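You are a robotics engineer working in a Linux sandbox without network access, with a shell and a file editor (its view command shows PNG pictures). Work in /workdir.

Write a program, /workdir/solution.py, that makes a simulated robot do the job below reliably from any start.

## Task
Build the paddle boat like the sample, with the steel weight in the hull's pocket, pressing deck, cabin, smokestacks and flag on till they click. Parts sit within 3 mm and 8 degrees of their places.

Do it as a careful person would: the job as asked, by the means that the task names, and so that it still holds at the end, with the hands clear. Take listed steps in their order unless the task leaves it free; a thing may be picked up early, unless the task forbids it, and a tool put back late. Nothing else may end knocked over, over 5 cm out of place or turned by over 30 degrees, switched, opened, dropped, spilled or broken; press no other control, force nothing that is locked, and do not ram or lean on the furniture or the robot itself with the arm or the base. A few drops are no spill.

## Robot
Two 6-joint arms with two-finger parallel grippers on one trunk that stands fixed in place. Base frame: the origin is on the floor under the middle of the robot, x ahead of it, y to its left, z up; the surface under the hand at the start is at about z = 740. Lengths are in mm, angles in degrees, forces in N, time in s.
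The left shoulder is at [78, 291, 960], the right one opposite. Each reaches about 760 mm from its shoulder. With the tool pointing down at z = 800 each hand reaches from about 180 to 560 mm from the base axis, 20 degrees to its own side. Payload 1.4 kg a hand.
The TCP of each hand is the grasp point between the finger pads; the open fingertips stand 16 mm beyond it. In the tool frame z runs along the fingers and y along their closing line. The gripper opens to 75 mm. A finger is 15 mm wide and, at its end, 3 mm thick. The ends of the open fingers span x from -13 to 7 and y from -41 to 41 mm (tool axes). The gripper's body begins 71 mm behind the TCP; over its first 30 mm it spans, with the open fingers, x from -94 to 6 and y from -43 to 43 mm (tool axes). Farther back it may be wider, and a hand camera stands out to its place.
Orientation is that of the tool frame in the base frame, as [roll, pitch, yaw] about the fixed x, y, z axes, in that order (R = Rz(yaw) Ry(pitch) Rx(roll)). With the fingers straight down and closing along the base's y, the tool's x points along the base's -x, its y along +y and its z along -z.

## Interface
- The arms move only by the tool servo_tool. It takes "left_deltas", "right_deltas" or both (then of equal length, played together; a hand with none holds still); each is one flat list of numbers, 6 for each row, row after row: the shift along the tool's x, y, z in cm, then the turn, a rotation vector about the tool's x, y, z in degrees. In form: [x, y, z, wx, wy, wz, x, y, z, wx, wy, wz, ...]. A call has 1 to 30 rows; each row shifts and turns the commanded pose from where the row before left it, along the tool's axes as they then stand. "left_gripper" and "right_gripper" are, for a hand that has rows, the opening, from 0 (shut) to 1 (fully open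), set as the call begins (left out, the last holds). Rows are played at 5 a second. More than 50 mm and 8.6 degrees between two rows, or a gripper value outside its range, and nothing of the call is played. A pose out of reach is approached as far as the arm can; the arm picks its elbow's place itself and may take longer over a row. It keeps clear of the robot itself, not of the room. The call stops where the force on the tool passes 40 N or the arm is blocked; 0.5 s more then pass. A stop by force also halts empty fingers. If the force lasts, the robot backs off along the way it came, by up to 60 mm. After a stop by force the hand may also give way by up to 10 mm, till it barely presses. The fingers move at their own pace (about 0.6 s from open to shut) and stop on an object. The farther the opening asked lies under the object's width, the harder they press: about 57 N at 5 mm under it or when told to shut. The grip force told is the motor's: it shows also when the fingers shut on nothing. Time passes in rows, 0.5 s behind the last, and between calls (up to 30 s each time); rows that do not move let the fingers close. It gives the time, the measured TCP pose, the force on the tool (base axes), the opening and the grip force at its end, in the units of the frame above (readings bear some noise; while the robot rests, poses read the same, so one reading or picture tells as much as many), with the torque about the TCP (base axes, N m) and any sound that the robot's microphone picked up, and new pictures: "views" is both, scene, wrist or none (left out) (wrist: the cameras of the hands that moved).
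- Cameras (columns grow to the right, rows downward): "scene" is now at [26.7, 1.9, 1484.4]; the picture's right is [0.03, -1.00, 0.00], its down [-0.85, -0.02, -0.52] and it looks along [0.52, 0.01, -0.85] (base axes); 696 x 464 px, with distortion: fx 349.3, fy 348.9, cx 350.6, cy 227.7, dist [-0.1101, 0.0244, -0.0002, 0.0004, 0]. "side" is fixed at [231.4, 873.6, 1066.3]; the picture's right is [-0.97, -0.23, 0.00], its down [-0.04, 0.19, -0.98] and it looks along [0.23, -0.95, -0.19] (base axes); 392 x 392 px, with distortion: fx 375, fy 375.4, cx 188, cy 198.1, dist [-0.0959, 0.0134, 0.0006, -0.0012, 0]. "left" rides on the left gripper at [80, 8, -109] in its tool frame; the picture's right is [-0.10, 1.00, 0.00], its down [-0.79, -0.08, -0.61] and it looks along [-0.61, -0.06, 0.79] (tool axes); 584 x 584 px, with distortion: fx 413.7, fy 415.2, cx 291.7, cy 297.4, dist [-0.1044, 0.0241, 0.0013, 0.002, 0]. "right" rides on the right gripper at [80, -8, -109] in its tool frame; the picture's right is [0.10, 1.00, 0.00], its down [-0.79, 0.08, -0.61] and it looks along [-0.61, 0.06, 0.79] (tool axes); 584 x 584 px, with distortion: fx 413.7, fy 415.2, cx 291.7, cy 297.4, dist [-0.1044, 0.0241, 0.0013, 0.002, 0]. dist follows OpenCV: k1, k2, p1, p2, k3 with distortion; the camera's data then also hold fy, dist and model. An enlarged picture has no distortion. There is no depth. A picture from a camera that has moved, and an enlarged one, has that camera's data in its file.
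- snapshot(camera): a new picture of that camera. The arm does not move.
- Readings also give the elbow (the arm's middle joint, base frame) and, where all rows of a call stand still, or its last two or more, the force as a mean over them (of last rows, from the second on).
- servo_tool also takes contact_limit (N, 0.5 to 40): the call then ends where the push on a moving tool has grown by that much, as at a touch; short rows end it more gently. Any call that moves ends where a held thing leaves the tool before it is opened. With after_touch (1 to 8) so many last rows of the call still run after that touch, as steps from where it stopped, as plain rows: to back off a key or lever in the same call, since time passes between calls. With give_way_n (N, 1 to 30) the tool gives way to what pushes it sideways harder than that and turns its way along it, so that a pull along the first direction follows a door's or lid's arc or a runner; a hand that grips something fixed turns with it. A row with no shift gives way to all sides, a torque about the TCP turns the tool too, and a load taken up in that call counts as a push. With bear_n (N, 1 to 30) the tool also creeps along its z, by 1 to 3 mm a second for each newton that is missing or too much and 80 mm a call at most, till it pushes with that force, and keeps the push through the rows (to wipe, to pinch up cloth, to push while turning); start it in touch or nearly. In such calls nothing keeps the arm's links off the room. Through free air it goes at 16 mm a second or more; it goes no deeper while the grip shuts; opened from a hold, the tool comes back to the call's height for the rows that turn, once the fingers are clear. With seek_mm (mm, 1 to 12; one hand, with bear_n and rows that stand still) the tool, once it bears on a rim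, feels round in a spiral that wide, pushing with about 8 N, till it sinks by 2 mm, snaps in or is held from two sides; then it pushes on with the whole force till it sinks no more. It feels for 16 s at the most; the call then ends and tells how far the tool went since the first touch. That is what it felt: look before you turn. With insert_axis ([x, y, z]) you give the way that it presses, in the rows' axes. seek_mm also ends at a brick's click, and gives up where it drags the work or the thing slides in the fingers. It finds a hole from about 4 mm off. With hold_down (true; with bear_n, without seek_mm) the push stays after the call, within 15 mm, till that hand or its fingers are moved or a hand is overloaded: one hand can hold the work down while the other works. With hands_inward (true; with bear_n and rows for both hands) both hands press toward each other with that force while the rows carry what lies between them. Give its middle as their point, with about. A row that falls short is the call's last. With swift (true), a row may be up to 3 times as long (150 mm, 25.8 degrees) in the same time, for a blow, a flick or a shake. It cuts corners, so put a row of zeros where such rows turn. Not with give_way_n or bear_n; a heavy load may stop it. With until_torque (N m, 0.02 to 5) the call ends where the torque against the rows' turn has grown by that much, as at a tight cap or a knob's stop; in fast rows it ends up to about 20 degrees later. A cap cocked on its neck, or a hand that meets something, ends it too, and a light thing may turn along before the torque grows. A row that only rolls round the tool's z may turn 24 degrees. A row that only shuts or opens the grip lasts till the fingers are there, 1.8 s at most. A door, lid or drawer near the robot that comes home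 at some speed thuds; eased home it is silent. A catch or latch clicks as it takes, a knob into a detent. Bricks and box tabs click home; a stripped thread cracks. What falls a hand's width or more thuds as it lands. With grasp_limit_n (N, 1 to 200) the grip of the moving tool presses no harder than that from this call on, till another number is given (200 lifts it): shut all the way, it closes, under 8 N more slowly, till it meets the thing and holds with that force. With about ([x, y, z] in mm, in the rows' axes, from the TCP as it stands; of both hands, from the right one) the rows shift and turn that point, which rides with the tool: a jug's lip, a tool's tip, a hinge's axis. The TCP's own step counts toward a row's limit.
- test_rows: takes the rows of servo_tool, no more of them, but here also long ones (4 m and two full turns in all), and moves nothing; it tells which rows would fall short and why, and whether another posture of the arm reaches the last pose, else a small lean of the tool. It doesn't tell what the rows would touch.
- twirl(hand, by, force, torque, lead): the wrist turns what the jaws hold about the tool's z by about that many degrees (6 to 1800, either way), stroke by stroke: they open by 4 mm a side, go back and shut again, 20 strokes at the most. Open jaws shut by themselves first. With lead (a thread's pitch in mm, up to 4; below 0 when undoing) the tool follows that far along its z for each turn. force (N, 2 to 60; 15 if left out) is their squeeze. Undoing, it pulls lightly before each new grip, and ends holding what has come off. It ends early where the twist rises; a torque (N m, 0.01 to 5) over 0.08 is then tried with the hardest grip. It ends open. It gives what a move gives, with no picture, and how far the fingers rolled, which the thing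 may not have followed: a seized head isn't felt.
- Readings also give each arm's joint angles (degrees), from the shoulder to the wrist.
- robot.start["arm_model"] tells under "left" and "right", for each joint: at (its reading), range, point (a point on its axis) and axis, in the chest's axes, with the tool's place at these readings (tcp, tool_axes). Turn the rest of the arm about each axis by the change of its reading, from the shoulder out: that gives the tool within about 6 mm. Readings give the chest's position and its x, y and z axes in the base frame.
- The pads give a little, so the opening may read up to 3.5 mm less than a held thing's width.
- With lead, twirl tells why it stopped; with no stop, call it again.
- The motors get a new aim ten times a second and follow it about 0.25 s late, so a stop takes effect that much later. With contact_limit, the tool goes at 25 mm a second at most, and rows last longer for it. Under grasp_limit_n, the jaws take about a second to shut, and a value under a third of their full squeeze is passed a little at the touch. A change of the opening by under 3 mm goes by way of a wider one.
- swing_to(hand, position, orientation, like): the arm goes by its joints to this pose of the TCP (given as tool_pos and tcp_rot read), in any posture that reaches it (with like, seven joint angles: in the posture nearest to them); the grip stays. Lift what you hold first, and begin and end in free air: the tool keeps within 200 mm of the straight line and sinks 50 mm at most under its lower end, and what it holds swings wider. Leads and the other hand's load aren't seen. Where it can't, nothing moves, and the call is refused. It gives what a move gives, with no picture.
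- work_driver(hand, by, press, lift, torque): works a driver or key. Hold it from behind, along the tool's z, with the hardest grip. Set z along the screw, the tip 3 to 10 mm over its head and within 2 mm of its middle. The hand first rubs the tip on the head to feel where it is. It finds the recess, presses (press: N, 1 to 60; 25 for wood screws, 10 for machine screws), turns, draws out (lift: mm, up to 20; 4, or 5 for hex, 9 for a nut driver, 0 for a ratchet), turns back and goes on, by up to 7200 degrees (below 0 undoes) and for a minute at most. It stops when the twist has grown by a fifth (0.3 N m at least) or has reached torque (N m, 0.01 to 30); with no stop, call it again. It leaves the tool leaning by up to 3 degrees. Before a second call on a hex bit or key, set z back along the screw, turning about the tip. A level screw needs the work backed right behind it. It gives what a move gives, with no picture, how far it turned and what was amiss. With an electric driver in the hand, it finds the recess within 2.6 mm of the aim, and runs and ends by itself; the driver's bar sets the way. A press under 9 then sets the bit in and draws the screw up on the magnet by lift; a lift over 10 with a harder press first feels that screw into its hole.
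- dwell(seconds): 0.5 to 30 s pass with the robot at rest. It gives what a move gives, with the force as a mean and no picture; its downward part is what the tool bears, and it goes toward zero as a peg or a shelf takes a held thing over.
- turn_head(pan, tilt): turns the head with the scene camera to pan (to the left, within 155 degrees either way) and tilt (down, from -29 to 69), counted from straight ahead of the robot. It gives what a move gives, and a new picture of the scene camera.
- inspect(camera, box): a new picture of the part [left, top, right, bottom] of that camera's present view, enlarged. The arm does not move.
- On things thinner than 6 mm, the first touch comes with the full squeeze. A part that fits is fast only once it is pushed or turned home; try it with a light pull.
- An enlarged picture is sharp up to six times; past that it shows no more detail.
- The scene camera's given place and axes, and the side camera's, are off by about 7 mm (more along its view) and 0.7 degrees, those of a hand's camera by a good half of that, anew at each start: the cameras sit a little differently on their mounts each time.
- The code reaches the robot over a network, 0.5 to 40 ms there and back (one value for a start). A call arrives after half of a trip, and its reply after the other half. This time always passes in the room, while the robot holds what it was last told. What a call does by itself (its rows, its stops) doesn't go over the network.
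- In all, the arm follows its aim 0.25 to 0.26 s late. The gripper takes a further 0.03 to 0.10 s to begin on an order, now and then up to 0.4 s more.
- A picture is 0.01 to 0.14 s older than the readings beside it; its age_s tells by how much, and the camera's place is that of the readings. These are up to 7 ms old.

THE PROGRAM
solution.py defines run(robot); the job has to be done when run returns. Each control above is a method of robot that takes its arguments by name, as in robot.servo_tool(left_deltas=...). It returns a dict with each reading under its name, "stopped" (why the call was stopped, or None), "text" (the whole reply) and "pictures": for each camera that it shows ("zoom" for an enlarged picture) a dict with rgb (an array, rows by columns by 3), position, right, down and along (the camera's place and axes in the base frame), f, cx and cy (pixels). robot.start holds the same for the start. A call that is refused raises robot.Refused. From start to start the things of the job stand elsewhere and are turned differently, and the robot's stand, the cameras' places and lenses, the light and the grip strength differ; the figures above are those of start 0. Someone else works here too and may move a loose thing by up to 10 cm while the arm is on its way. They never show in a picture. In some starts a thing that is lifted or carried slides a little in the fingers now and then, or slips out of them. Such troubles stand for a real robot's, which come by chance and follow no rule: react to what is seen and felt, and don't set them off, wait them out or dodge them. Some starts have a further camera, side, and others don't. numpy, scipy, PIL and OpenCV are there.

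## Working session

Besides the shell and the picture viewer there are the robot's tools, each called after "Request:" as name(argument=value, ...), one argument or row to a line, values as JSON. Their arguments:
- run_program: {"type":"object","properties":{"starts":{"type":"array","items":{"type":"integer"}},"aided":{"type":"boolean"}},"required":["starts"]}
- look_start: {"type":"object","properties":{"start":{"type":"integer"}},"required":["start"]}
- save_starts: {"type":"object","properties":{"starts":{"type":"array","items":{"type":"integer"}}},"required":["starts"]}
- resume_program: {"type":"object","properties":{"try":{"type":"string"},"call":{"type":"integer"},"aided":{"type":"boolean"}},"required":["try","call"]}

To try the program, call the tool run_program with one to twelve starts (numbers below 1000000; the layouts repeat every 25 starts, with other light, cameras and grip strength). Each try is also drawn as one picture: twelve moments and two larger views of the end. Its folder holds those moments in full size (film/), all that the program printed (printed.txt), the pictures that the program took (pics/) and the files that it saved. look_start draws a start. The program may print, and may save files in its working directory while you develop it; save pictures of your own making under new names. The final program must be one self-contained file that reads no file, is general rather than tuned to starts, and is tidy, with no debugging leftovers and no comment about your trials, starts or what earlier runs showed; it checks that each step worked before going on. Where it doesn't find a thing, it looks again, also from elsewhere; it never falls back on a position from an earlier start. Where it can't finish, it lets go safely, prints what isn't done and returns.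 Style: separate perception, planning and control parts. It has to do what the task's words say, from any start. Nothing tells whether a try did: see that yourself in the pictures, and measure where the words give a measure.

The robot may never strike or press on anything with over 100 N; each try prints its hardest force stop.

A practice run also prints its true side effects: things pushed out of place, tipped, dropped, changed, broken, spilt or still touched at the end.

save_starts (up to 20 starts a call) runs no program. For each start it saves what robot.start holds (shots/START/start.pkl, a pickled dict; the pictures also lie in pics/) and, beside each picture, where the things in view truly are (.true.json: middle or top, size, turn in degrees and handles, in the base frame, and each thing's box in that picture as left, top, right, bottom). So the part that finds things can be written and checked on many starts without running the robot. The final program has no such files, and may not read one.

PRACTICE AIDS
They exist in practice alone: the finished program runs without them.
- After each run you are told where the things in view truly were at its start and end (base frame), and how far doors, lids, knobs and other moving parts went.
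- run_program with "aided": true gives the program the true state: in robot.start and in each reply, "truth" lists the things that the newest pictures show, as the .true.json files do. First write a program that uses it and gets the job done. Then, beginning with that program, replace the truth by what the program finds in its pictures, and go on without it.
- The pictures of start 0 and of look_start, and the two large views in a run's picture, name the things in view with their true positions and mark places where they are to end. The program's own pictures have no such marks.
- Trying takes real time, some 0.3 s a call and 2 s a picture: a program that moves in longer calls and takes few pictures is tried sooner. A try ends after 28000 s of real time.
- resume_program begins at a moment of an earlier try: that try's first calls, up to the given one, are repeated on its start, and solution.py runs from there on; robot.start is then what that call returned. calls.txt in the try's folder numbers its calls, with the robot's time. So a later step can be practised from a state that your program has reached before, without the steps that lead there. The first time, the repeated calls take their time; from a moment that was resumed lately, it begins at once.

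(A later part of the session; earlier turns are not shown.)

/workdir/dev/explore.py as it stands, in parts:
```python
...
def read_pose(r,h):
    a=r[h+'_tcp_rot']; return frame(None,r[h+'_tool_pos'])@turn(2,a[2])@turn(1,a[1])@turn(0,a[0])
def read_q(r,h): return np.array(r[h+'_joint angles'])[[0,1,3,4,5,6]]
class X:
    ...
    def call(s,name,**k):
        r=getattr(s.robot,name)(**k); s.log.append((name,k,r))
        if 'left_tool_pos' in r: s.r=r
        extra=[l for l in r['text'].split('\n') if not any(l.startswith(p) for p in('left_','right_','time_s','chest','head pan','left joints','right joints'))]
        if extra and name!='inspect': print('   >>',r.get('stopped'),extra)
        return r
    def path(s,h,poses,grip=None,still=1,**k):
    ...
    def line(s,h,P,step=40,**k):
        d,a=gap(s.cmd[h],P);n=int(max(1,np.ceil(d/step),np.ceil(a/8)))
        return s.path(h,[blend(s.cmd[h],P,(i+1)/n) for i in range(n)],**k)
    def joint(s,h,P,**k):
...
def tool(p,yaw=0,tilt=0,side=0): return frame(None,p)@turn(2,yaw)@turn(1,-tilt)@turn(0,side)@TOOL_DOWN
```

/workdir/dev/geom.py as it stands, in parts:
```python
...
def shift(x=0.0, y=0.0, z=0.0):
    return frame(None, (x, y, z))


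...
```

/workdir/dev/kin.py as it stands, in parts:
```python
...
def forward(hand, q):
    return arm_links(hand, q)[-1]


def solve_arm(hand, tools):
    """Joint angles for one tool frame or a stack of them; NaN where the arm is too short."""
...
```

```bash
cd /workdir && cat all_truth.txt | head -60; cat t4.py t5.py; python -c "
import pickle;print(pickle.load(open('fing.pkl','rb')))"; cat shots/0/pics/*scene*.true.json | head -c 2500
```

```text
== 0 ['scene', 'right', 'left', 'side'] [298.8, 147.6, 970.8] [315.8, -110.8, 970.7] [0.1, -0.0, 960.1] [1.5, 58.5]
    blue hull [475.0, 56.0, 766.0] [154.0, 58.0, 28.0] -90.0 0
    boat work board [468.0, 50.0, 750.0] [756.0, 255.0, 20.0] -90.0 0
    green flag [392.0, -266.0, 775.0] [30.0, 16.0, 47.0] 78.0 0
    orange life ring [375.0, 105.0, 757.0] [28.0, 28.0, 10.0] -118.0 0
    paddle wheel axle [408.0, 253.0, 770.0] [36.0, 92.0, 36.0] 130.0 167
    red pennant [370.0, 495.0, 782.0] [30.0, 16.0, 61.0] -90.0 0
    red smokestack [342.0, -89.0, 765.0] [19.0, 19.0, 27.0] 144.0 0
    red smokestack [466.0, -278.0, 765.0] [19.0, 19.0, 27.0] -60.0 0
    sample boat [545.0, -193.0, 793.0] [154.0, 92.0, 82.0] -90.0 0
    steel weight [358.0, 34.0, 757.0] [40.0, 18.0, 11.0] -34.0 0
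    white deck [591.0, 246.0, 764.0] [154.0, 58.0, 24.0] -102.0 0
    yellow cabin [465.0, 232.0, 768.0] [56.0, 40.0, 32.0] -85.0 0
    yellow hopper [440.0, 498.0, 773.0] [54.0, 54.0, 40.0] -90.0 0
== 1 ['scene', 'right', 'left', 'side'] [289.9, 417.3, 968.8] [318.4, -232.6, 970.4] [0.1, 0.1, 959.9] [-17.5, 66.9]
    boat work board [518.0, -100.0, 750.0] [756.0, 255.0, 20.0] -90.0 0
    green flag [365.0, -217.0, 763.0] [30.0, 16.0, 47.0] -41.0 0
    green sieve [482.0, 443.0, 760.0] [54.0, 54.0, 17.0] -90.0 0
    orange life ring [459.0, -395.0, 757.0] [28.0, 28.0, 10.0] 172.0 0
    paddle wheel axle [674.0, -35.0, 758.0] [36.0, 92.0, 36.0] -7.0 170
    purple pail [422.0, 482.0, 766.0] [32.0, 30.0, 28.0] -90.0 0
    red pennant [420.0, 345.0, 782.0] [30.0, 16.0, 61.0] -90.0 0
    red pennant [420.0, 408.0, 782.0] [30.0, 16.0, 61.0] -90.0 0
    red smokestack [419.0, -117.0, 765.0] [19.0, 19.0, 27.0] 36.0 0
    red smokestack [422.0, -294.0, 765.0] [19.0, 19.0, 27.0] -95.0 0
    sample mill [593.0, 389.0, 878.0] [141.0, 72.0, 251.0] -90.0 0
    steel weight [377.0, 96.0, 753.0] [40.0, 18.0, 11.0] 144.0 21
    white catch pan [430.0, 555.0, 760.0] [44.0, 50.0, 16.0] -2.0 0
    white deck [595.0, 136.0, 764.0] [154.0, 58.0, 24.0] -93.0 0
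    yellow cabin [669.0, 171.0, 756.0] [56.0, 40.0, 32.0] -80.0 0
    yellow hopper [490.0, 348.0, 773.0] [54.0, 54.0, 40.0] -90.0 0
== 2 ['scene', 'right', 'left', 'side'] [316.2, 346.8, 967.7] [211.3, -327.4, 968.2] [0.1, -0.2, 960.0] [-31.3, 64.1]
    blue hull [411.0, -260.0, 766.0] [154.0, 58.0, 28.0] -135.0 0
    boat work board [401.0, -260.0, 750.0] [756.0, 255.0, 20.0] -135.0 0
    green flag [409.0, -367.0, 775.0] [30.0, 16.0, 47.0] 149.0 0
    orange life ring [282.0, -250.0, 757.0] [28.0, 28.0, 10.0] 170.0 0
    paddle wheel axle [568.0, 59.0, 765.0] [36.0, 92.0, 36.0] -157.0 13
    red pennant [647.0, 124.0, 782.0] [30.0, 16.0, 61.0] -135.0 0
    red smokestack [181.0, -471.0, 765.0] [19.0, 19.0, 27.0] 65.0 0
    red smokestack [353.0, -228.0, 765.0] [19.0, 19.0, 27.0] 155.0 0
    sample boat [284.0, -487.0, 793.0] [154.0, 92.0, 82.0] -135.0 0
    steel weight [600.0, -260.0, 753.0] [40.0, 18.0, 11.0] 109.0 21
    white deck [599.0, -168.0, 764.0] [154.0, 58.0, 24.0] -41.0 0
    yellow cabin [475.0, -351.0, 768.0] [56.0, 40.0, 32.0] 30.0 0
== 3 ['scene', 'right', 'left', 'side'] [306.6, 375.7, 968.0] [302.0, -252.6, 970.3] [-0.0, -0.1, 959.8] [-9.4, 57.6]
    boat work board [467.0, -100.0, 750.0] [756.0, 255.0, 20.0] -90.0 0
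    green flag [389.0, -238.0, 775.0] [30.0, 16.0, 47.0] -7.0 0
    green sieve [432.0, 443.0, 760.0] [54.0, 54.0, 17.0] -90.0 0
    orange life ring [321.0, -305.0, 745.0] [28.0, 28.0, 10.0] -32.0 0
    paddle wheel axle [449.0, 219.0, 770.0] [36.0, 92.0, 36.0] 89.0 0
    purple pail [372.0, 482.0, 766.0] [32.0, 30.0, 28.0] -90.0 0
    red pennant [370.0, 345.0, 782.0] [30.0, 16.0, 61.0] -90.0 0
    red pennant [370.0, 408.0, 782.0] [30.0, 16.0, 61.0] -90.0 0
    red smokestack [422.0, -450.0, 765.0] [19.0, 19.0, 27.0] -42.0 0
    red smokestack [473.0, 27.0, 765.0] [19.0, 19.0, 27.0] 60.0 0
    sample mill [543.0, 389.0, 878.0] [141.0, 72.0, 251.0] -90.0 0
    steel weight [354.0, -148.0, 757.0] [40.0, 18.0, 11.0] 38.0 0
    white catch pan [380.0, 555.0, 760.0] [44.0, 50.0, 16.0] -2.0 0
    white deck [603.0, 6.0, 762.0] [154.0, 58.0, 24.0] 77.0 22
    yellow cabin [349.0, 226.0, 768.0] [56.0, 40.0, 32.0] 169.0 0
exec(open('/workdir/dev/tools0.py').read())
from scipy.optimize import least_squares
data=pickle.load(open('cal.pkl','rb'))
def torques(h,q):
    L=arm_links(h,q);s=SIDE[h]
    ms=[(1.3,apply(L[1],[0,0,132])),(1.0,apply(L[2],[125,0,45])),(.45,apply(L[3],[30,0,-55])),(.4,apply(L[4],[0,0,0])),(.7,apply(L[5],[0,0,-70]))]
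    ax=[L[0][:3,2]*s,L[1][:3,1],L[2][:3,1],L[3][:3,1],-s*L[4][:3,0],-s*L[5][:3,2]]
    return np.array([sum(np.cross(c-L[j][:3,3],[0,0,-9.81e-3*m])@ax[j] for m,c in ms[max(0,j-1):]) for j in range(6)])
for (s,h),D in data.items():
    Q=np.array([d[0] for d in D]);M0=D[0][2];H=D[0][3];TQ=np.array([torques(h,q) for q in Q])
    S=np.clip(np.diff(np.vstack([[0,-20,110,80,90,0],Q]),axis=0)/1.0,-1,1)
    if s==0: print(TQ.mean(0),TQ.std(0))
    def res(x,mode):
        out=[]
        for (q,cam,_,_),tq,sg in zip(D,TQ,S):
            dq=x[:6]+(x[12:18]*tq if mode>=1 else 0)+x[24:30]*sg
            P=frame(None,arm_root(h))@twist(x[18:24])@frame(None,-arm_root(h))@forward(h,q+dq)
            C=P@M0@twist(x[6:12]);A=inverse(C)@H;B=inverse(cam)@H;out.append(untwist(inverse(A)@B))
        return np.array(out)
    for mode in(0,1):
        sd=np.r_[[1,1,1,3,3,3],[4]*3,[.5]*3,[.3,.3,.3,1,1,1],[10]*3,[1]*3,[.3]*6]
        r=least_squares(lambda x:np.r_[(res(x,mode)/[.3,.3,.3,.15,.15,.15]).ravel(),x/sd],np.zeros(30),loss='linear')
        x=r.x;print(s,h,mode,'rms',res(x,mode).std(0),'off',x[:6],'mount',x[6:12],'base',x[18:24],'lash',x[24:],*([] if mode<1 else['flex',x[13:18]]))
exec(open('/workdir/dev/tools0.py').read())
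views=[]  # picture, hand pose var chain, opening
mounts={};free=[]
def mount(key,M):
    if key not in mounts: mounts[key]=Pose(M,[2.5,2.5,4,.3,.3,.3])
    return mounts[key]
for run,s in(('005',0),('006',8),('006',21)):
    for z in zooms(f'/workdir/runs/{run}_start{s}/log.pkl')[45:]:
        p=Picture(z['pic'],white=white_of(z['pic']['rgb']));L=read_pose(z['r'],'left')
        if z['cam']=='left': p.chain=[mount((s,'left'),inverse(L)@p.reported)];own=True
        else: p.chain=[Pose(np.eye(4),[15,15,15,4,4,4]),inverse(L)@p.reported];own=False
        views.append((p,z['r']['left_opening'],own,s))
for s in range(25):
    d=pickle.load(open(f'shots/{s}/start.pkl','rb'))
    for h in HANDS:
        p=Picture(d['pictures'][h],white=white_of(d['pictures'][h]['rgb']));p.chain=[mount((s,h),inverse(read_pose(d,h))@p.reported)];views.append((p,75,True,s))
P=dict(pm.FING);P0=dict(P);keys=list(P)
def bodies(P,o): return [Body(pm.finger(P,sg),[shift(y=sg*o/2)]) for sg in(1,-1)]
BS={}
def B(o):
    if o not in BS:BS[o]=bodies(P,o)
    return BS[o]
good=[]
for v in views:
    p,o,own,s=v
    if own: m=align([p],B(o),(25,15,8))
    else:
        best=None
        for d in [(a,b,c) for a in(-15,0,15) for b in (0,) for c in(-12,0,12)]:
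            p.chain[0].M=p.chain[0].prior=shift(*d);m=align([p],B(o),(30,15,8,4));sup=np.mean([k.support(3) for k in m]) if m else 0
            if best is None or sup>best[0]:best=(sup,p.chain[0].M)
        p.chain[0].M=best[1];p.chain[0].prior=np.eye(4);print(s,o,'%.2f'%best[0],untwist(best[1]))
        if best[0]<.55:continue
    good.append(v)
poses=list({id(v[0].chain[0]):v[0].chain[0] for v in good}.values())
for it in range(12):
    BS={};D={sg:np.array([(pm.finger(dict(P,**{k:P[k]+.01}),sg).points-pm.finger(P,sg).points)/.01 for k in keys]) for sg in(1,-1)}
    n=len(keys)+6*len(poses);A=np.zeros((n,n));g=np.zeros(n);ms=[];reach=[12,12,10,8,8,6,6,4,4,4,4,4][it]
    for p,o,own,s in good:
        for b,sg in zip(B(o),(1,-1)):
            m=Edges(p,b,B(o))
            if len(m.index)<4:continue
            m.search(reach);ms.append(m);miss,w=m.residuals(reach/3);w=w*m.outline*np.minimum(m.lengths/6,1)/1.5**2*(1 if p.f>450 else .3)
            Jp=[bl for l,bl in m.jacobians()][0];k=len(keys)+6*poses.index(p.chain[0]);J=np.zeros((len(miss),n));J[:,k:k+6]=Jp
            pull=-Jp[:,:3]@p.chain[0].M[:3,:3].T
            J[:,:len(keys)]=np.einsum('knj,nj->nk',D[sg][:,m.index],pull);A+=J.T@(J*w[:,None]);g+=J.T@(w*miss)
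    for i,E in enumerate(poses):
        k=len(keys)+6*i;A[k:k+6,k:k+6]+=E.information;g[k:k+6]+=E.information@untwist(inverse(E.M)@E.prior)
    sd=np.array([.3 if k=='zt' else 3 for k in keys]);A[:len(keys),:len(keys)]+=np.diag(sd**-2.);g[:len(keys)]+=np.array([P0[k]-P[k] for k in keys])/sd**2
    x=np.linalg.solve(A,g)
    for k,d in zip(keys,x):P[k]+=d
    for i,E in enumerate(poses):E.M=E.M@twist(x[len(keys)+6*i:len(keys)+6*i+6])
print(P['zt']);print(np.array([[P[f'{a}{i}'] for a in('xf','xb','yi','yo')] for i in range(8)]))
U=np.array([untwist(inverse(m.prior)@m.M) for m in mounts.values()]);print(U.mean(0),U.std(0))
for k in((0,'left'),(0,'right'),(8,'left'),(8,'right'),(21,'left'),(21,'right')):print(k,untwist(inverse(mounts[k].prior)@mounts[k].M))
pickle.dump(P,open('fing.pkl','wb'))
sheet([(255*(draw(v[0],ms,rot=True)/255.)**.7).astype(np.uint8) for v in good[:6]],3,584)
{'zt': np.float64(15.781260577985412), 'xf0': np.float64(5.664238267520949), 'xb0': np.float64(-5.076679673113555), 'yi0': np.float64(-0.03543428647771979), 'yo0': np.float64(2.5320347513641983), 'xf1': np.float64(6.967126685467353), 'xb1': np.float64(-10.615495064759406), 'yi1': np.float64(-0.007181030823935782), 'yo1': np.float64(2.702410981737048), 'xf2': np.float64(6.910743742467755), 'xb2': np.float64(-17.281141082901904), 'yi2': np.float64(-0.0902166480045539), 'yo2': np.float64(4.178946335315459), 'xf3': np.float64(6.830033985874345), 'xb3': np.float64(-25.433943073527953), 'yi3': np.float64(0.31846294671442554), 'yo3': np.float64(5.749080599341925), 'xf4': np.float64(7.331499261621983), 'xb4': np.float64(-35.192746961847654), 'yi4': np.float64(0.7559745310000922), 'yo4': np.float64(9.22754779735908), 'xf5': np.float64(7.535986055827798), 'xb5': np.float64(-46.91959319816536), 'yi5': np.float64(1.2031477349080875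), 'yo5': np.float64(15.478284711677627), 'xf6': np.float64(7.9161574792684455), 'xb6': np.float64(-66.10980162809938), 'yi6': np.float64(2.1304246616314853), 'yo6': np.float64(21.3792850925689), 'xf7': np.float64(8.344372211085801), 'xb7': np.float64(-92.7775002490142), 'yi7': np.float64(2.8355741272074004), 'yo7': np.float64(23.637354103880803)}
{"time_s": 0.0, "things": [{"name": "steel weight", "centre": [358.0, 34.0, 757.0], "size": [40.0, 18.0, 11.0], "yaw": -34.0, "tilt": 0, "foot_top_z": [752.0, 763.0], "box": [333, 257, 350, 275]}, {"name": "paddle wheel axle", "centre": [408.0, 253.0, 770.0], "size": [36.0, 92.0, 36.0], "yaw": 130.0, "tilt": 167, "foot_top_z": [748.0, 792.0], "box": [245, 225, 266, 261]}, {"name": "orange life ring", "centre": [375.0, 105.0, 757.0], "size": [28.0, 28.0, 10.0], "yaw": -118.0, "tilt": 0, "foot_top_z": [752.0, 762.0], "box": [304, 252, 317, 264]}, {"name": "white deck", "centre": [591.0, 246.0, 764.0], "size": [154.0, 58.0, 24.0], "yaw": -102.0, "tilt": 0, "foot_top_z": [752.0, 776.0]}, {"name": "yellow cabin", "centre": [465.0, 232.0, 768.0], "size": [56.0, 40.0, 32.0], "yaw": -85.0, "tilt": 0, "foot_top_z": [752.0, 784.0], "box": [248, 219, 273, 232]}, {"name": "red smokestack", "centre": [342.0, -89.0, 765.0], "size": [19.0, 19.0, 27.0], "yaw": 144.0, "tilt": 0, "foot_top_z": [752.0, 779.0], "box": [391, 265, 401, 278]}, {"name": "red smokestack", "centre": [466.0, -278.0, 765.0], "size": [19.0, 19.0, 27.0], "yaw": -60.0, "tilt": 0, "foot_top_z": [752.0, 779.0], "box": [466, 220, 476, 232]}, {"name": "green flag", "centre": [392.0, -266.0, 775.0], "size": [30.0, 16.0, 47.0], "yaw": 78.0, "tilt": 0, "foot_top_z": [752.0, 799.0], "box": [467, 246, 478, 259]}, {"name": "blue hull", "centre": [475.0, 56.0, 766.0], "size": [154.0, 58.0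, 28.0], "yaw": -90.0, "tilt": 0, "foot_top_z": [752.0, 780.0], "box": [301, 207, 366, 233]}, {"name": "boat work board", "centre": [468.0, 50.0, 750.0], "size": [756.0, 255.0, 20.0], "yaw": -90.0, "tilt": 0, "foot_top_z": [740.0, 760.0], "box": [174, 183, 498, 279]}, {"name": "sample boat", "centre": [545.0, -193.0, 793.0], "size": [154.0, 92.0, 82.0], "yaw": -90.0, "tilt": 0, "foot_top_z": [752.0, 834.0], "box": [402, 185, 464, 210]}, {"name": "red pennant", "centre": [370.0, 495.0, 782.0], "size": [30.0, 16.0, 61.0], "yaw": -90.0, "tilt": 0, "foot_top_z": [752.0, 813.0], "box": [135, 244, 152, 260]}, {"name": "yellow hopper", "centre": [440.0, 498.0, 773.0], "size": [54.0, 54.0, 40.0], "yaw": -90.0, "tilt": 0, "foot_top_z": [753.0, 793.0], "box": [140, 214, 164, 235]}]}
```

View /workdir/start0/pics/000_scene.png

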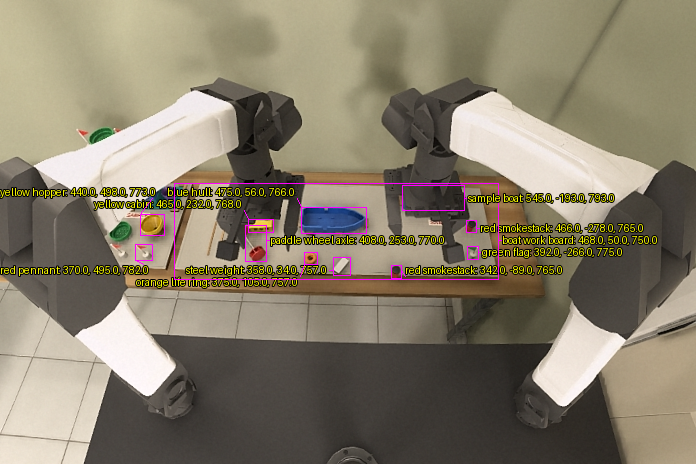

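```bash
cd /workdir && ls v runs/003_start0 runs/003_start0/pics runs/004_start0/pics | head -120; cat mont.py; cat t2.py; cat runs/004_start0/calls.txt | head -50
```

```text
runs/003_start0:
calls.txt
film
film.png
pics
printed.txt
solution.py
x.txt

runs/003_start0/pics:
000_left.json
000_left.png
000_right.json
000_right.png
000_scene.json
000_scene.png
000_side.json
000_side.png
001_zoom.json
001_zoom.png
002_right.json
002_right.png
002_scene.json
002_scene.png
003_zoom.json
003_zoom.png
004_right.json
004_right.png
006_right.json
006_right.png
009_left.json
009_left.png
010_left.json
010_left.png
011_left.json
011_left.png
013_left.json
013_left.png
014_left.json
014_left.png
015_left.json
015_left.png
016_scene.json
016_scene.png
017_zoom.json
017_zoom.png

runs/004_start0/pics:
000_left.json
000_left.png
000_right.json
000_right.png
000_scene.json
000_scene.png
000_side.json
000_side.png
059_zoom.json
059_zoom.png
061_zoom.json
061_zoom.png
064_zoom.json
064_zoom.png
066_zoom.json
066_zoom.png
069_zoom.json
069_zoom.png
071_zoom.json
071_zoom.png
073_zoom.json
073_zoom.png
076_zoom.json
076_zoom.png
078_zoom.json
078_zoom.png
081_zoom.json
081_zoom.png
083_zoom.json
083_zoom.png
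085_zoom.json
085_zoom.png
088_zoom.json
088_zoom.png
090_zoom.json
090_zoom.png
092_zoom.json
092_zoom.png
095_zoom.json
095_zoom.png
097_zoom.json
097_zoom.png
099_zoom.json
099_zoom.png
102_zoom.json
102_zoom.png
104_zoom.json
104_zoom.png
107_zoom.json
107_zoom.png
110_zoom.json
110_zoom.png
112_zoom.json
112_zoom.png
114_zoom.json
114_zoom.png
117_zoom.json
117_zoom.png
119_zoom.json
119_zoom.png
121_zoom.json
121_zoom.png
124_zoom.json
124_zoom.png
126_zoom.json
126_zoom.png
129_zoom.json
129_zoom.png
131_zoom.json
131_zoom.png
133_zoom.json
133_zoom.png
import sys,cv2,numpy as np
out=sys.argv[1]; n=int(sys.argv[2]); S=int(sys.argv[3]); fs=sys.argv[4:]
ims=[]
for f in fs:
    rot=f.endswith('!'); f=f.rstrip('!')
    im=cv2.imread(f)
    if rot: im=im[::-1,::-1]
    k=S/max(im.shape[:2]); im=cv2.resize(im,None,fx=k,fy=k,interpolation=cv2.INTER_AREA if k<1 else cv2.INTER_CUBIC)
    c=np.zeros((S,S,3),np.uint8); c[:im.shape[0],:im.shape[1]]=im[:S,:S]
    cv2.putText(c,f.split('/')[-1][:-4],(4,14),0,0.5,(255,0,255),1); ims.append(c)
while len(ims)%n: ims.append(np.zeros_like(ims[0]))
cv2.imwrite(out,np.vstack([np.hstack(ims[i:i+n]) for i in range(0,len(ims),n)]))
exec(open('/workdir/dev/tools0.py').read())
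Z=zooms('/workdir/runs/004_start0/log.pkl')
ERR={'left':([1,7,-9],[2,3.7,-1.2]),'right':([0,-2,1],[-2.1,-1.2,2.5])}
def P_(i):
    z=Z[i];p=Picture(z['pic'],white=white_of(z['pic']['rgb']))
    if z['cam']=='scene': p.chain=[shift(-12,0,0)@p.reported];return p
    rd=read_pose(z['r'],z['cam']);dp,dr=ERR[z['cam']];tt=frame(rotvec(np.radians(dr))@rd[:3,:3],rd[:3,3]+dp);p.chain=[tt@inverse(rd)@p.reported];return p
ims=[]
def go(make,P,idx,M,fixed=(),show=(0,1),**k):
    pics=[P_(i) for i in idx];poses=[Pose(M,[10,10,5,2,2,3]) for i in idx]
    for p,E in zip(pics,poses): align([p],[Body(make(P),[E])],(70,40,25,12,6))
    P,ms=shapefit(make,P,pics,poses,fixed,reach=10,sig=4,iters=4,**k);P,ms=shapefit(make,P,pics,poses,fixed,**k)
    for j in show: ims.append(draw(pics[j],ms,rot=Z[idx[j]]['cam']!='scene'))
    return P
go(pm.hull,pm.HULL,(0,1,2,3,4,29,30,31),shift(475,56,752)@turn(2,-90),show=(0,))
go(pm.deck,dict(pm.DECK,**pm.OUT),(12,13,14,15,32),shift(591,246,756)@turn(2,-102),fixed=('lin','lip'),show=(1,2))
go(pm.cabin,pm.CABIN,(5,6,7,8),shift(465,232,752)@turn(2,-85),show=(1,))
go(pm.axle,pm.AXLE,(9,10,11),shift(408,253,770)@turn(2,-50),fixed=('b',),show=(2,))
go(pm.ring,pm.RING,(16,17),shift(375,105,752),fixed=('R',),show=(1,))
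go(pm.stack,pm.STACK,(20,21),shift(342,-89,752),fixed=('H',),show=(1,))
go(pm.flag,pm.FLAG,(22,23,24),shift(392,-266,752)@turn(2,78)@shift(-7),fixed=('H',),show=(1,))
go(pm.weight,pm.WEIGHT,(18,19),shift(358,34,752)@turn(2,-34),fixed=('L',),show=(1,))
sheet(ims,3,584)
1 1.9 s servo_tool
2 3.5 s dwell
3 4.2 s servo_tool
4 4.9 s servo_tool
5 5.6 s servo_tool
6 6.3 s servo_tool
7 7.0 s servo_tool
8 7.7 s servo_tool
9 8.4 s servo_tool
10 9.1 s servo_tool
11 9.8 s servo_tool
12 10.5 s servo_tool
13 11.2 s servo_tool
14 11.9 s servo_tool
15 12.6 s servo_tool
16 13.3 s servo_tool
17 14.0 s servo_tool
18 14.7 s servo_tool
19 15.4 s servo_tool
20 16.1 s servo_tool
21 16.8 s servo_tool
22 17.5 s servo_tool
23 18.3 s servo_tool
24 19.0 s servo_tool
25 19.7 s servo_tool
26 20.4 s servo_tool
27 21.1 s servo_tool
28 21.8 s servo_tool
29 22.5 s servo_tool
30 23.2 s servo_tool
31 23.9 s servo_tool
32 24.6 s servo_tool
33 25.3 s servo_tool
34 26.1 s servo_tool
35 26.8 s servo_tool
36 27.6 s servo_tool
37 28.2 s servo_tool
38 29.0 s servo_tool
39 29.7 s servo_tool
40 30.4 s servo_tool
41 31.1 s servo_tool
42 31.8 s servo_tool
43 32.5 s servo_tool
44 33.2 s servo_tool
45 33.9 s servo_tool
46 34.6 s servo_tool
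47 35.3 s servo_tool
48 36.0 s servo_tool
49 36.7 s servo_tool
50 37.4 s servo_tool
```

```bash
cd /workdir && P=runs/004_start0/pics; python mont.py v/a.png 4 400 $P/061_zoom.png! $P/071_zoom.png! $P/081_zoom.png! $P/088_zoom.png! $P/099_zoom.png! $P/102_zoom.png! $P/107_zoom.png! $P/112_zoom.png! $P/119_zoom.png! $P/121_zoom.png! $P/124_zoom.png! runs/003_start0/pics/003_zoom.png!; python t2.py 2>&1 | cut -c1-420
```

```text
hull y0=20.98(0.13) x1=-68.96(0.11) x2=23.05(0.29) x3=50.99(0.33) y3=21.02(0.15) x4=70.97(0.54) y4=8.01(0.39) y5=2.05(0.17) wall=3.05(0.03) H=26.97(0.11) floor=2.71(0.13) nx=-18.99(0.10) nw=4.03(0.08) nc=7.41(1.22) nz=15.99(0.20) ncz=24.45(0.93) px=-19.01(0.08) pl=20.74(0.08) pw=9.69(0.07) pt=2.68(0.08) ph=6.62(0.13) pa=12.25(0.16) sup [0.92 0.96 0.99 0.98 0.83 0.93 0.94 0.92]
hull y0=20.96(0.13) x1=-68.98(0.11) x2=23.02(0.29) x3=50.96(0.33) y3=21.02(0.15) x4=70.97(0.52) y4=8.01(0.38) y5=2.01(0.17) wall=3.06(0.03) H=26.91(0.11) floor=2.78(0.14) nx=-19.00(0.10) nw=4.04(0.09) nc=7.45(1.22) nz=15.91(0.20) ncz=24.40(0.92) px=-19.02(0.08) pl=20.73(0.07) pw=9.67(0.07) pt=2.71(0.08) ph=6.67(0.14) pa=12.25(0.17) sup [0.93 0.96 0.99 0.98 0.83 0.93 0.94 0.92]
deck t=1.46(0.09) bx=-7.04(0.17) bl=21.72(0.08) bw=13.74(0.07) bh=13.30(0.12) rr=3.69(0.10) rh=19.45(0.31) rb=1.14(0.25) rbz=1.48(0.54) rx=-58.64(0.18) fr=2.77(0.11) fh=10.34(0.33) fb=0.88(0.21) fbz=1.59(0.74) fx=45.15(0.20) y0=20.82(0.35) x1=-69.07(0.28) x2=22.66(0.43) x3=51.17(0.48) y3=20.92(0.22) x4=70.99(0.72) y4=8.08(0.51) y5=2.01(0.32) sup [0.81 0.91 0.94 0.97 0.95]
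deck t=1.77(0.10) bx=-7.01(0.19) bl=21.80(0.09) bw=13.91(0.08) bh=13.43(0.13) rr=3.89(0.12) rh=19.36(0.31) rb=1.06(0.25) rbz=1.45(0.55) rx=-58.95(0.20) fr=2.97(0.11) fh=10.57(0.39) fb=1.16(0.24) fbz=1.61(0.57) fx=45.17(0.23) y0=20.97(0.38) x1=-69.22(0.30) x2=22.96(0.45) x3=51.27(0.51) y3=20.99(0.23) x4=71.17(0.75) y4=8.07(0.54) y5=2.19(0.37) sup [0.83 0.94 0.94 0.98 0.96]
cabin L=25.86(0.06) W=17.98(0.05) h=21.52(0.12) H=23.36(0.10) rw=19.93(0.03) pr=3.89(0.04) ph=32.00(0.14) pb=1.08(0.06) pbz=2.55(0.30) px=15.01(0.04) wx=14.00(0.08) wy=7.01(0.13) wz=12.69(0.14) wr=4.65(0.04) wo=0.38(0.09) sup [0.72 0.84 0.72 0.76]
cabin L=25.87(0.06) W=17.96(0.06) h=21.42(0.13) H=23.32(0.10) rw=19.96(0.04) pr=3.92(0.03) ph=31.90(0.15) pb=1.16(0.06) pbz=2.09(0.23) px=15.02(0.04) wx=14.01(0.08) wy=7.00(0.14) wz=12.70(0.15) wr=4.64(0.04) wo=0.38(0.10) sup [0.74 0.91 0.75 0.79]
axle r=2.97(0.04) a=31.96(0.07) R=17.89(0.05) t=2.08(0.06) sup [0.77 0.89 0.86]
axle r=2.99(0.04) a=31.97(0.06) R=17.92(0.05) t=2.07(0.06) sup [0.82 0.9  0.86]
ring r=5.46(0.04) H=10.15(0.18) b=2.00(0.07) bz=2.06(0.12) c=2.00(0.07) cz=2.02(0.12) sup [0.65 0.58]
ring r=5.44(0.04) H=10.17(0.20) b=2.01(0.07) bz=2.06(0.12) c=2.02(0.07) cz=2.03(0.12) sup [0.68 0.54]
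stack r=8.86(0.08) h=21.77(0.12) R=9.44(0.09) b=0.34(0.07) sup [0.68 0.88]
stack r=8.90(0.09) h=21.76(0.15) R=9.47(0.09) b=0.35(0.09) sup [0.67 0.88]
flag r=8.08(0.08) h=14.88(0.13) b=0.09(0.05) pr=1.97(0.03) t=0.96(0.04) z0=29.21(0.20) z1=45.14(0.15) x2=21.34(0.00) z2=38.46(0.40) sup [0.87 0.87 0.8 ]
flag r=8.07(0.08) h=14.77(0.14) b=0.11(0.06) pr=1.96(0.03) t=0.97(0.04) z0=29.09(0.15) z1=45.09(0.14) x2=21.20(0.19) z2=37.96(0.44) sup [0.85 0.89 0.81]
weight W=9.04(0.03) H=11.18(0.50) sup [0.94 0.87]
weight W=9.05(0.04) H=11.31(0.55) sup [0.93 0.86]
```

```bash
cd /workdir && P=runs/004_start0/pics; python mont.py v/b.png 4 400 $P/061_zoom.png! $P/071_zoom.png! $P/081_zoom.png! $P/088_zoom.png! $P/099_zoom.png! $P/102_zoom.png! $P/107_zoom.png! $P/112_zoom.png! $P/119_zoom.png! $P/121_zoom.png! $P/124_zoom.png! runs/003_start0/pics/003_zoom.png!
```

```text
(no output)
```

View /workdir/v/b.png

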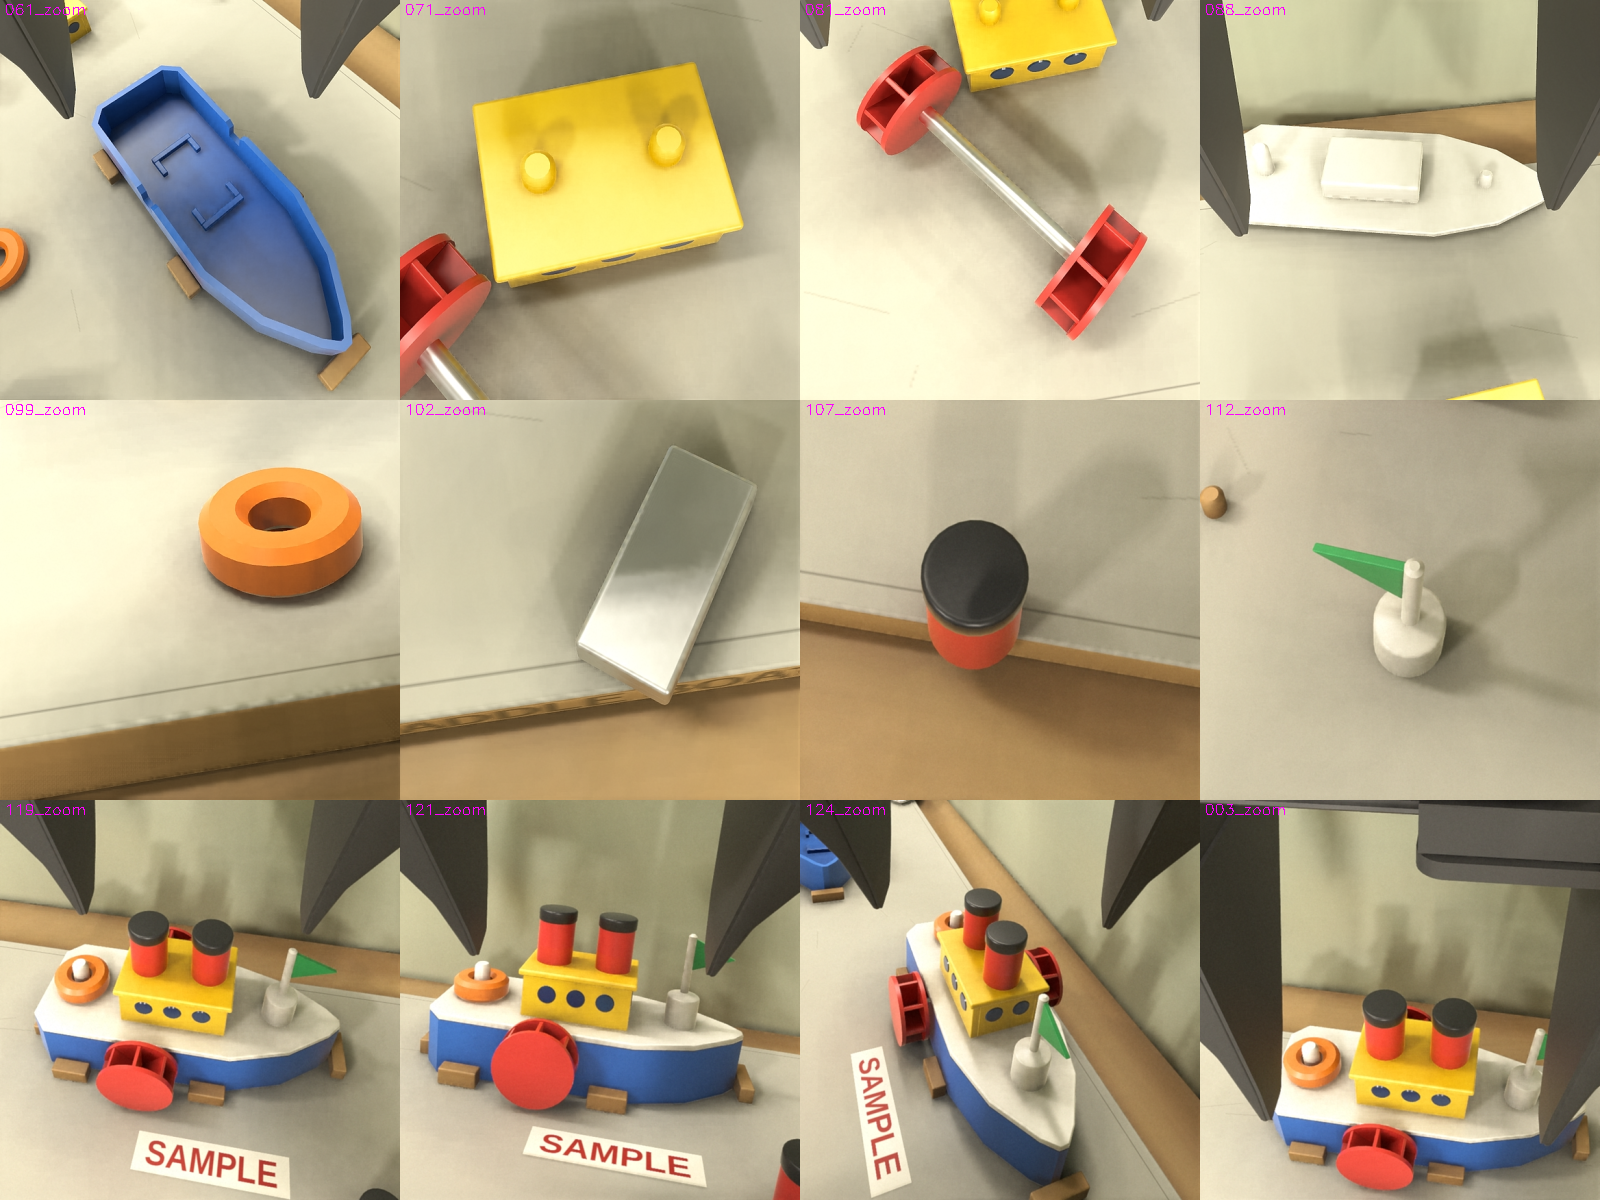

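```bash
cd /workdir && cat > solution.py <<'E'
import sys;sys.path.insert(0,'/workdir/dev')
from explore import *
np.set_printoptions(precision=2,suppress=True,linewidth=200)
def run(robot):
    x=X(robot); h='right'; D=[]
    x.joint('left',forward('left',[0,-20,110,80,90,0]))
    def rec(tag):
        r=x.r; q=read_q(r,h); qc=solve_arm(h,x.cmd[h]); D.append((tag,qc,q,r[h+'_contact_force'],r[h+'_torque']))
        print(tag,'dq',qc-q,'p',np.array(r[h+'_tool_pos']),'F',np.array(r[h+'_contact_force']),'T',np.array(r[h+'_torque']),r['stopped'])
    for yaw,tilt,side in((20,0,0),(20,35,0),(20,10,20)):
        P=tool([410,-150,752],yaw,tilt,side)@shift(z=-16)
        x.joint(h,shift(z=50)@P,grip=0,still=3)
        x.line(h,shift(z=8)@P,step=10,still=3);rec('free')
        for d in(0,4,8,12,16,20,25):
            x.line(h,shift(z=-d)@P,step=4,still=3);rec('d%d'%d)
            if x.r['stopped'] or x.r[h+'_contact_force'][2]>25:break
        x.line(h,shift(z=8)@P,step=10,still=3);rec('free')
        x.line(h,shift(z=2)@P,step=10,still=3);rec('free')
        r=x.call('servo_tool',right_deltas=[0.]*6*12,bear_n=15); print(r['text']); rec('bear')
        r=x.call('dwell',seconds=1); rec('after')
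        x.cmd[h]=read_pose(r,h)
        x.line(h,shift(z=40)@x.cmd[h],step=10,still=3);rec('up')
    pickle.dump(D,open('D.pkl','wb'))
E
```

```text
(no output)
```

Request:
run_program(
  starts=[0],
)

```text
start 0: the program ran to its end; ended at 64 s after 37 calls; force stops 1, the hardest at 42 N; side effects: none; picture: runs/007_start0/film.png
truly, at the start (base frame, mm): steel weight middle [358.0, 34.0, 757.0], turned -34.0 degrees; paddle wheel axle middle [408.0, 253.0, 770.0], turned 130.0 degrees; orange life ring middle [375.0, 105.0, 757.0], turned -118.0 degrees; white deck middle [591.0, 246.0, 764.0], turned -102.0 degrees; yellow cabin middle [465.0, 232.0, 768.0], turned -85.0 degrees; red smokestack middle [342.0, -89.0, 765.0], turned 144.0 degrees; red smokestack middle [466.0, -278.0, 765.0], turned -60.0 degrees; green flag middle [392.0, -266.0, 775.0], turned 78.0 degrees; blue hull middle [475.0, 56.0, 766.0], turned -90.0 degrees; boat work board middle [468.0, 50.0, 750.0], turned -90.0 degrees; sample boat middle [545.0, -193.0, 793.0], turned -90.0 degrees; red pennant middle [370.0, 495.0, 782.0], turned -90.0 degrees; yellow hopper middle [440.0, 498.0, 773.0], turned -90.0 degrees
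truly, at the end (base frame, mm): steel weight middle [358.0, 34.0, 757.0], turned -34.0 degrees; paddle wheel axle middle [408.0, 253.0, 770.0], turned 130.0 degrees; orange life ring middle [375.0, 105.0, 757.0], turned -118.0 degrees; white deck middle [591.0, 246.0, 764.0], turned -102.0 degrees; yellow cabin middle [465.0, 232.0, 768.0], turned -85.0 degrees; red smokestack middle [342.0, -89.0, 765.0], turned 144.0 degrees; red smokestack middle [466.0, -278.0, 765.0], turned -60.0 degrees; green flag middle [393.0, -266.0, 775.0], turned 78.0 degrees; sample boat middle [545.0, -193.0, 793.0], turned -90.0 degrees; boat work board middle [468.0, 50.0, 750.0], turned -90.0 degrees; blue hull middle [475.0, 57.0, 766.0], turned -90.0 degrees; red pennant middle [370.0, 495.0, 782.0], turned -90.0 degrees; yellow hopper middle [440.0, 498.0, 773.0], turned -90.0 degrees; red pennant middle [370.0, 558.0, 782.0], turned -90.0 degrees; sample mill middle [543.0, 539.0, 878.0], turned -90.0 degrees; green sieve middle [432.0, 593.0, 760.0], turned -90.0 degrees
.28 -0.58] p [ 411.5 -150.7  768.5] F [-5.3 -2.8 12. ] T [-0.09 -0.07  0.02] None
   >> None ['stops so far: 1, the hardest at 42 N']
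d12 dq [-0.06  1.16  1.25 -2.21  1.38 -0.58] p [ 411.6 -150.8  768.3] F [-5.9 -3.4 14.6] T [-0.1  -0.06  0.01] None
   >> None ['stops so far: 1, the hardest at 42 N']
d16 dq [ 0.14  1.64  1.44 -2.89  1.78 -0.58] p [ 411.8 -150.9  768. ] F [-6.4 -3.1 15.9] T [-0.13 -0.06  0.04] None
   >> None ['stops so far: 1, the hardest at 42 N']
d20 dq [ 0.14  2.13  1.73 -3.75  1.78 -0.58] p [ 411.8 -150.8  767.8] F [-5.8 -5.  18. ] T [-0.12 -0.05  0.06] None
   >> None ['stops so far: 1, the hardest at 42 N']
d25 dq [ 0.44  2.57  2.01 -4.78  2.48 -0.58] p [ 412.1 -151.3  767.5] F [-6.7 -4.1 20.1] T [-0.13 -0.05  0.1 ] None
   >> None ['stops so far: 1, the hardest at 42 N']
free dq [ 0.24 -1.81  1.07  0.54  2.08 -0.58] p [ 412.  -151.   769.3] F [ 0.1 -1.6  4.3] T [ 0.06 -0.04  0.02] None
   >> None ['stops so far: 1, the hardest at 42 N']
free dq [ 0.24 -1.    1.31 -0.41  2.08 -0.58] p [ 412.  -151.   769.1] F [-0.3 -2.1  7. ] T [ 0.06 -0.01  0.05] None
   >> None ['stops so far: 1, the hardest at 42 N']
time_s: 60.2
left_tool_pos: [235.4, 299.6, 1023.0]
left_tcp_rot: [179.8, 10.2, -179.9]
left_contact_force: [0.5, 1.0, -0.3]
left_mean force: [0.07, -0.1, -0.06]
left_torque: [-0.01, -0.06, -0.02]
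left_opening: 75.0
left_finger_force: 0.1
left_joint angles: [0.3, -19.8, 0.0, 110.1, 79.5, 90.3, 0.4]
left_elbow: [-9.2, 300.1, 1208.2]
right_tool_pos: [411.8, -150.0, 768.2]
right_tcp_rot: [158.1, 9.6, -161.2]
right_contact_force: [-4.4, -5.6, 16.4]
right_mean force: [-3.76, -5.71, 14.17]
right_torque: [-0.03, -0.05, 0.08]
right_opening: 0.0
right_finger_force: 0.1
right_joint angles: [14.0, 41.1, 0.0, 101.3, 29.9, 67.4, -5.1]
right_elbow: [248.1, -253.1, 1159.0]
right joints allow a turn about the tool's z of: [130.0, -110.0]
chest position: [-0.1, 0.0, 960.0]
chest axes: [[1.0, 0.0, 0.0003], [0.0, 1.0, 0.0], [-0.0003, 0.0, 1.0]]
head pan, tilt: [1.5, 58.5]
stops so far: 1, the hardest at 42 N
bear dq [ 0.04 -1.1   1.41 -0.41  1.68 -1.18] p [ 411.8 -150.   768.2] F [-4.4 -5.6 16.4] T [-0.03 -0.05  0.08] None
   >> None ['stops so far: 1, the hardest at 42 N']
after dq [ 0.04 -1.1   1.41 -0.41  1.68 -1.18] p [ 411.8 -150.   768.2] F [-4.9 -6.8 15.2] T [ 0.   -0.07  0.05] None
   >> None ['stops so far: 1, the hardest at 42 N']
up dq [-1.09 -4.36 -1.98  5.68 -1.32 -0.01] p [ 407.  -147.3  771.6] F [ 1.4  0.  -1.9] T [ 0.04 -0.04  0.02] None
```

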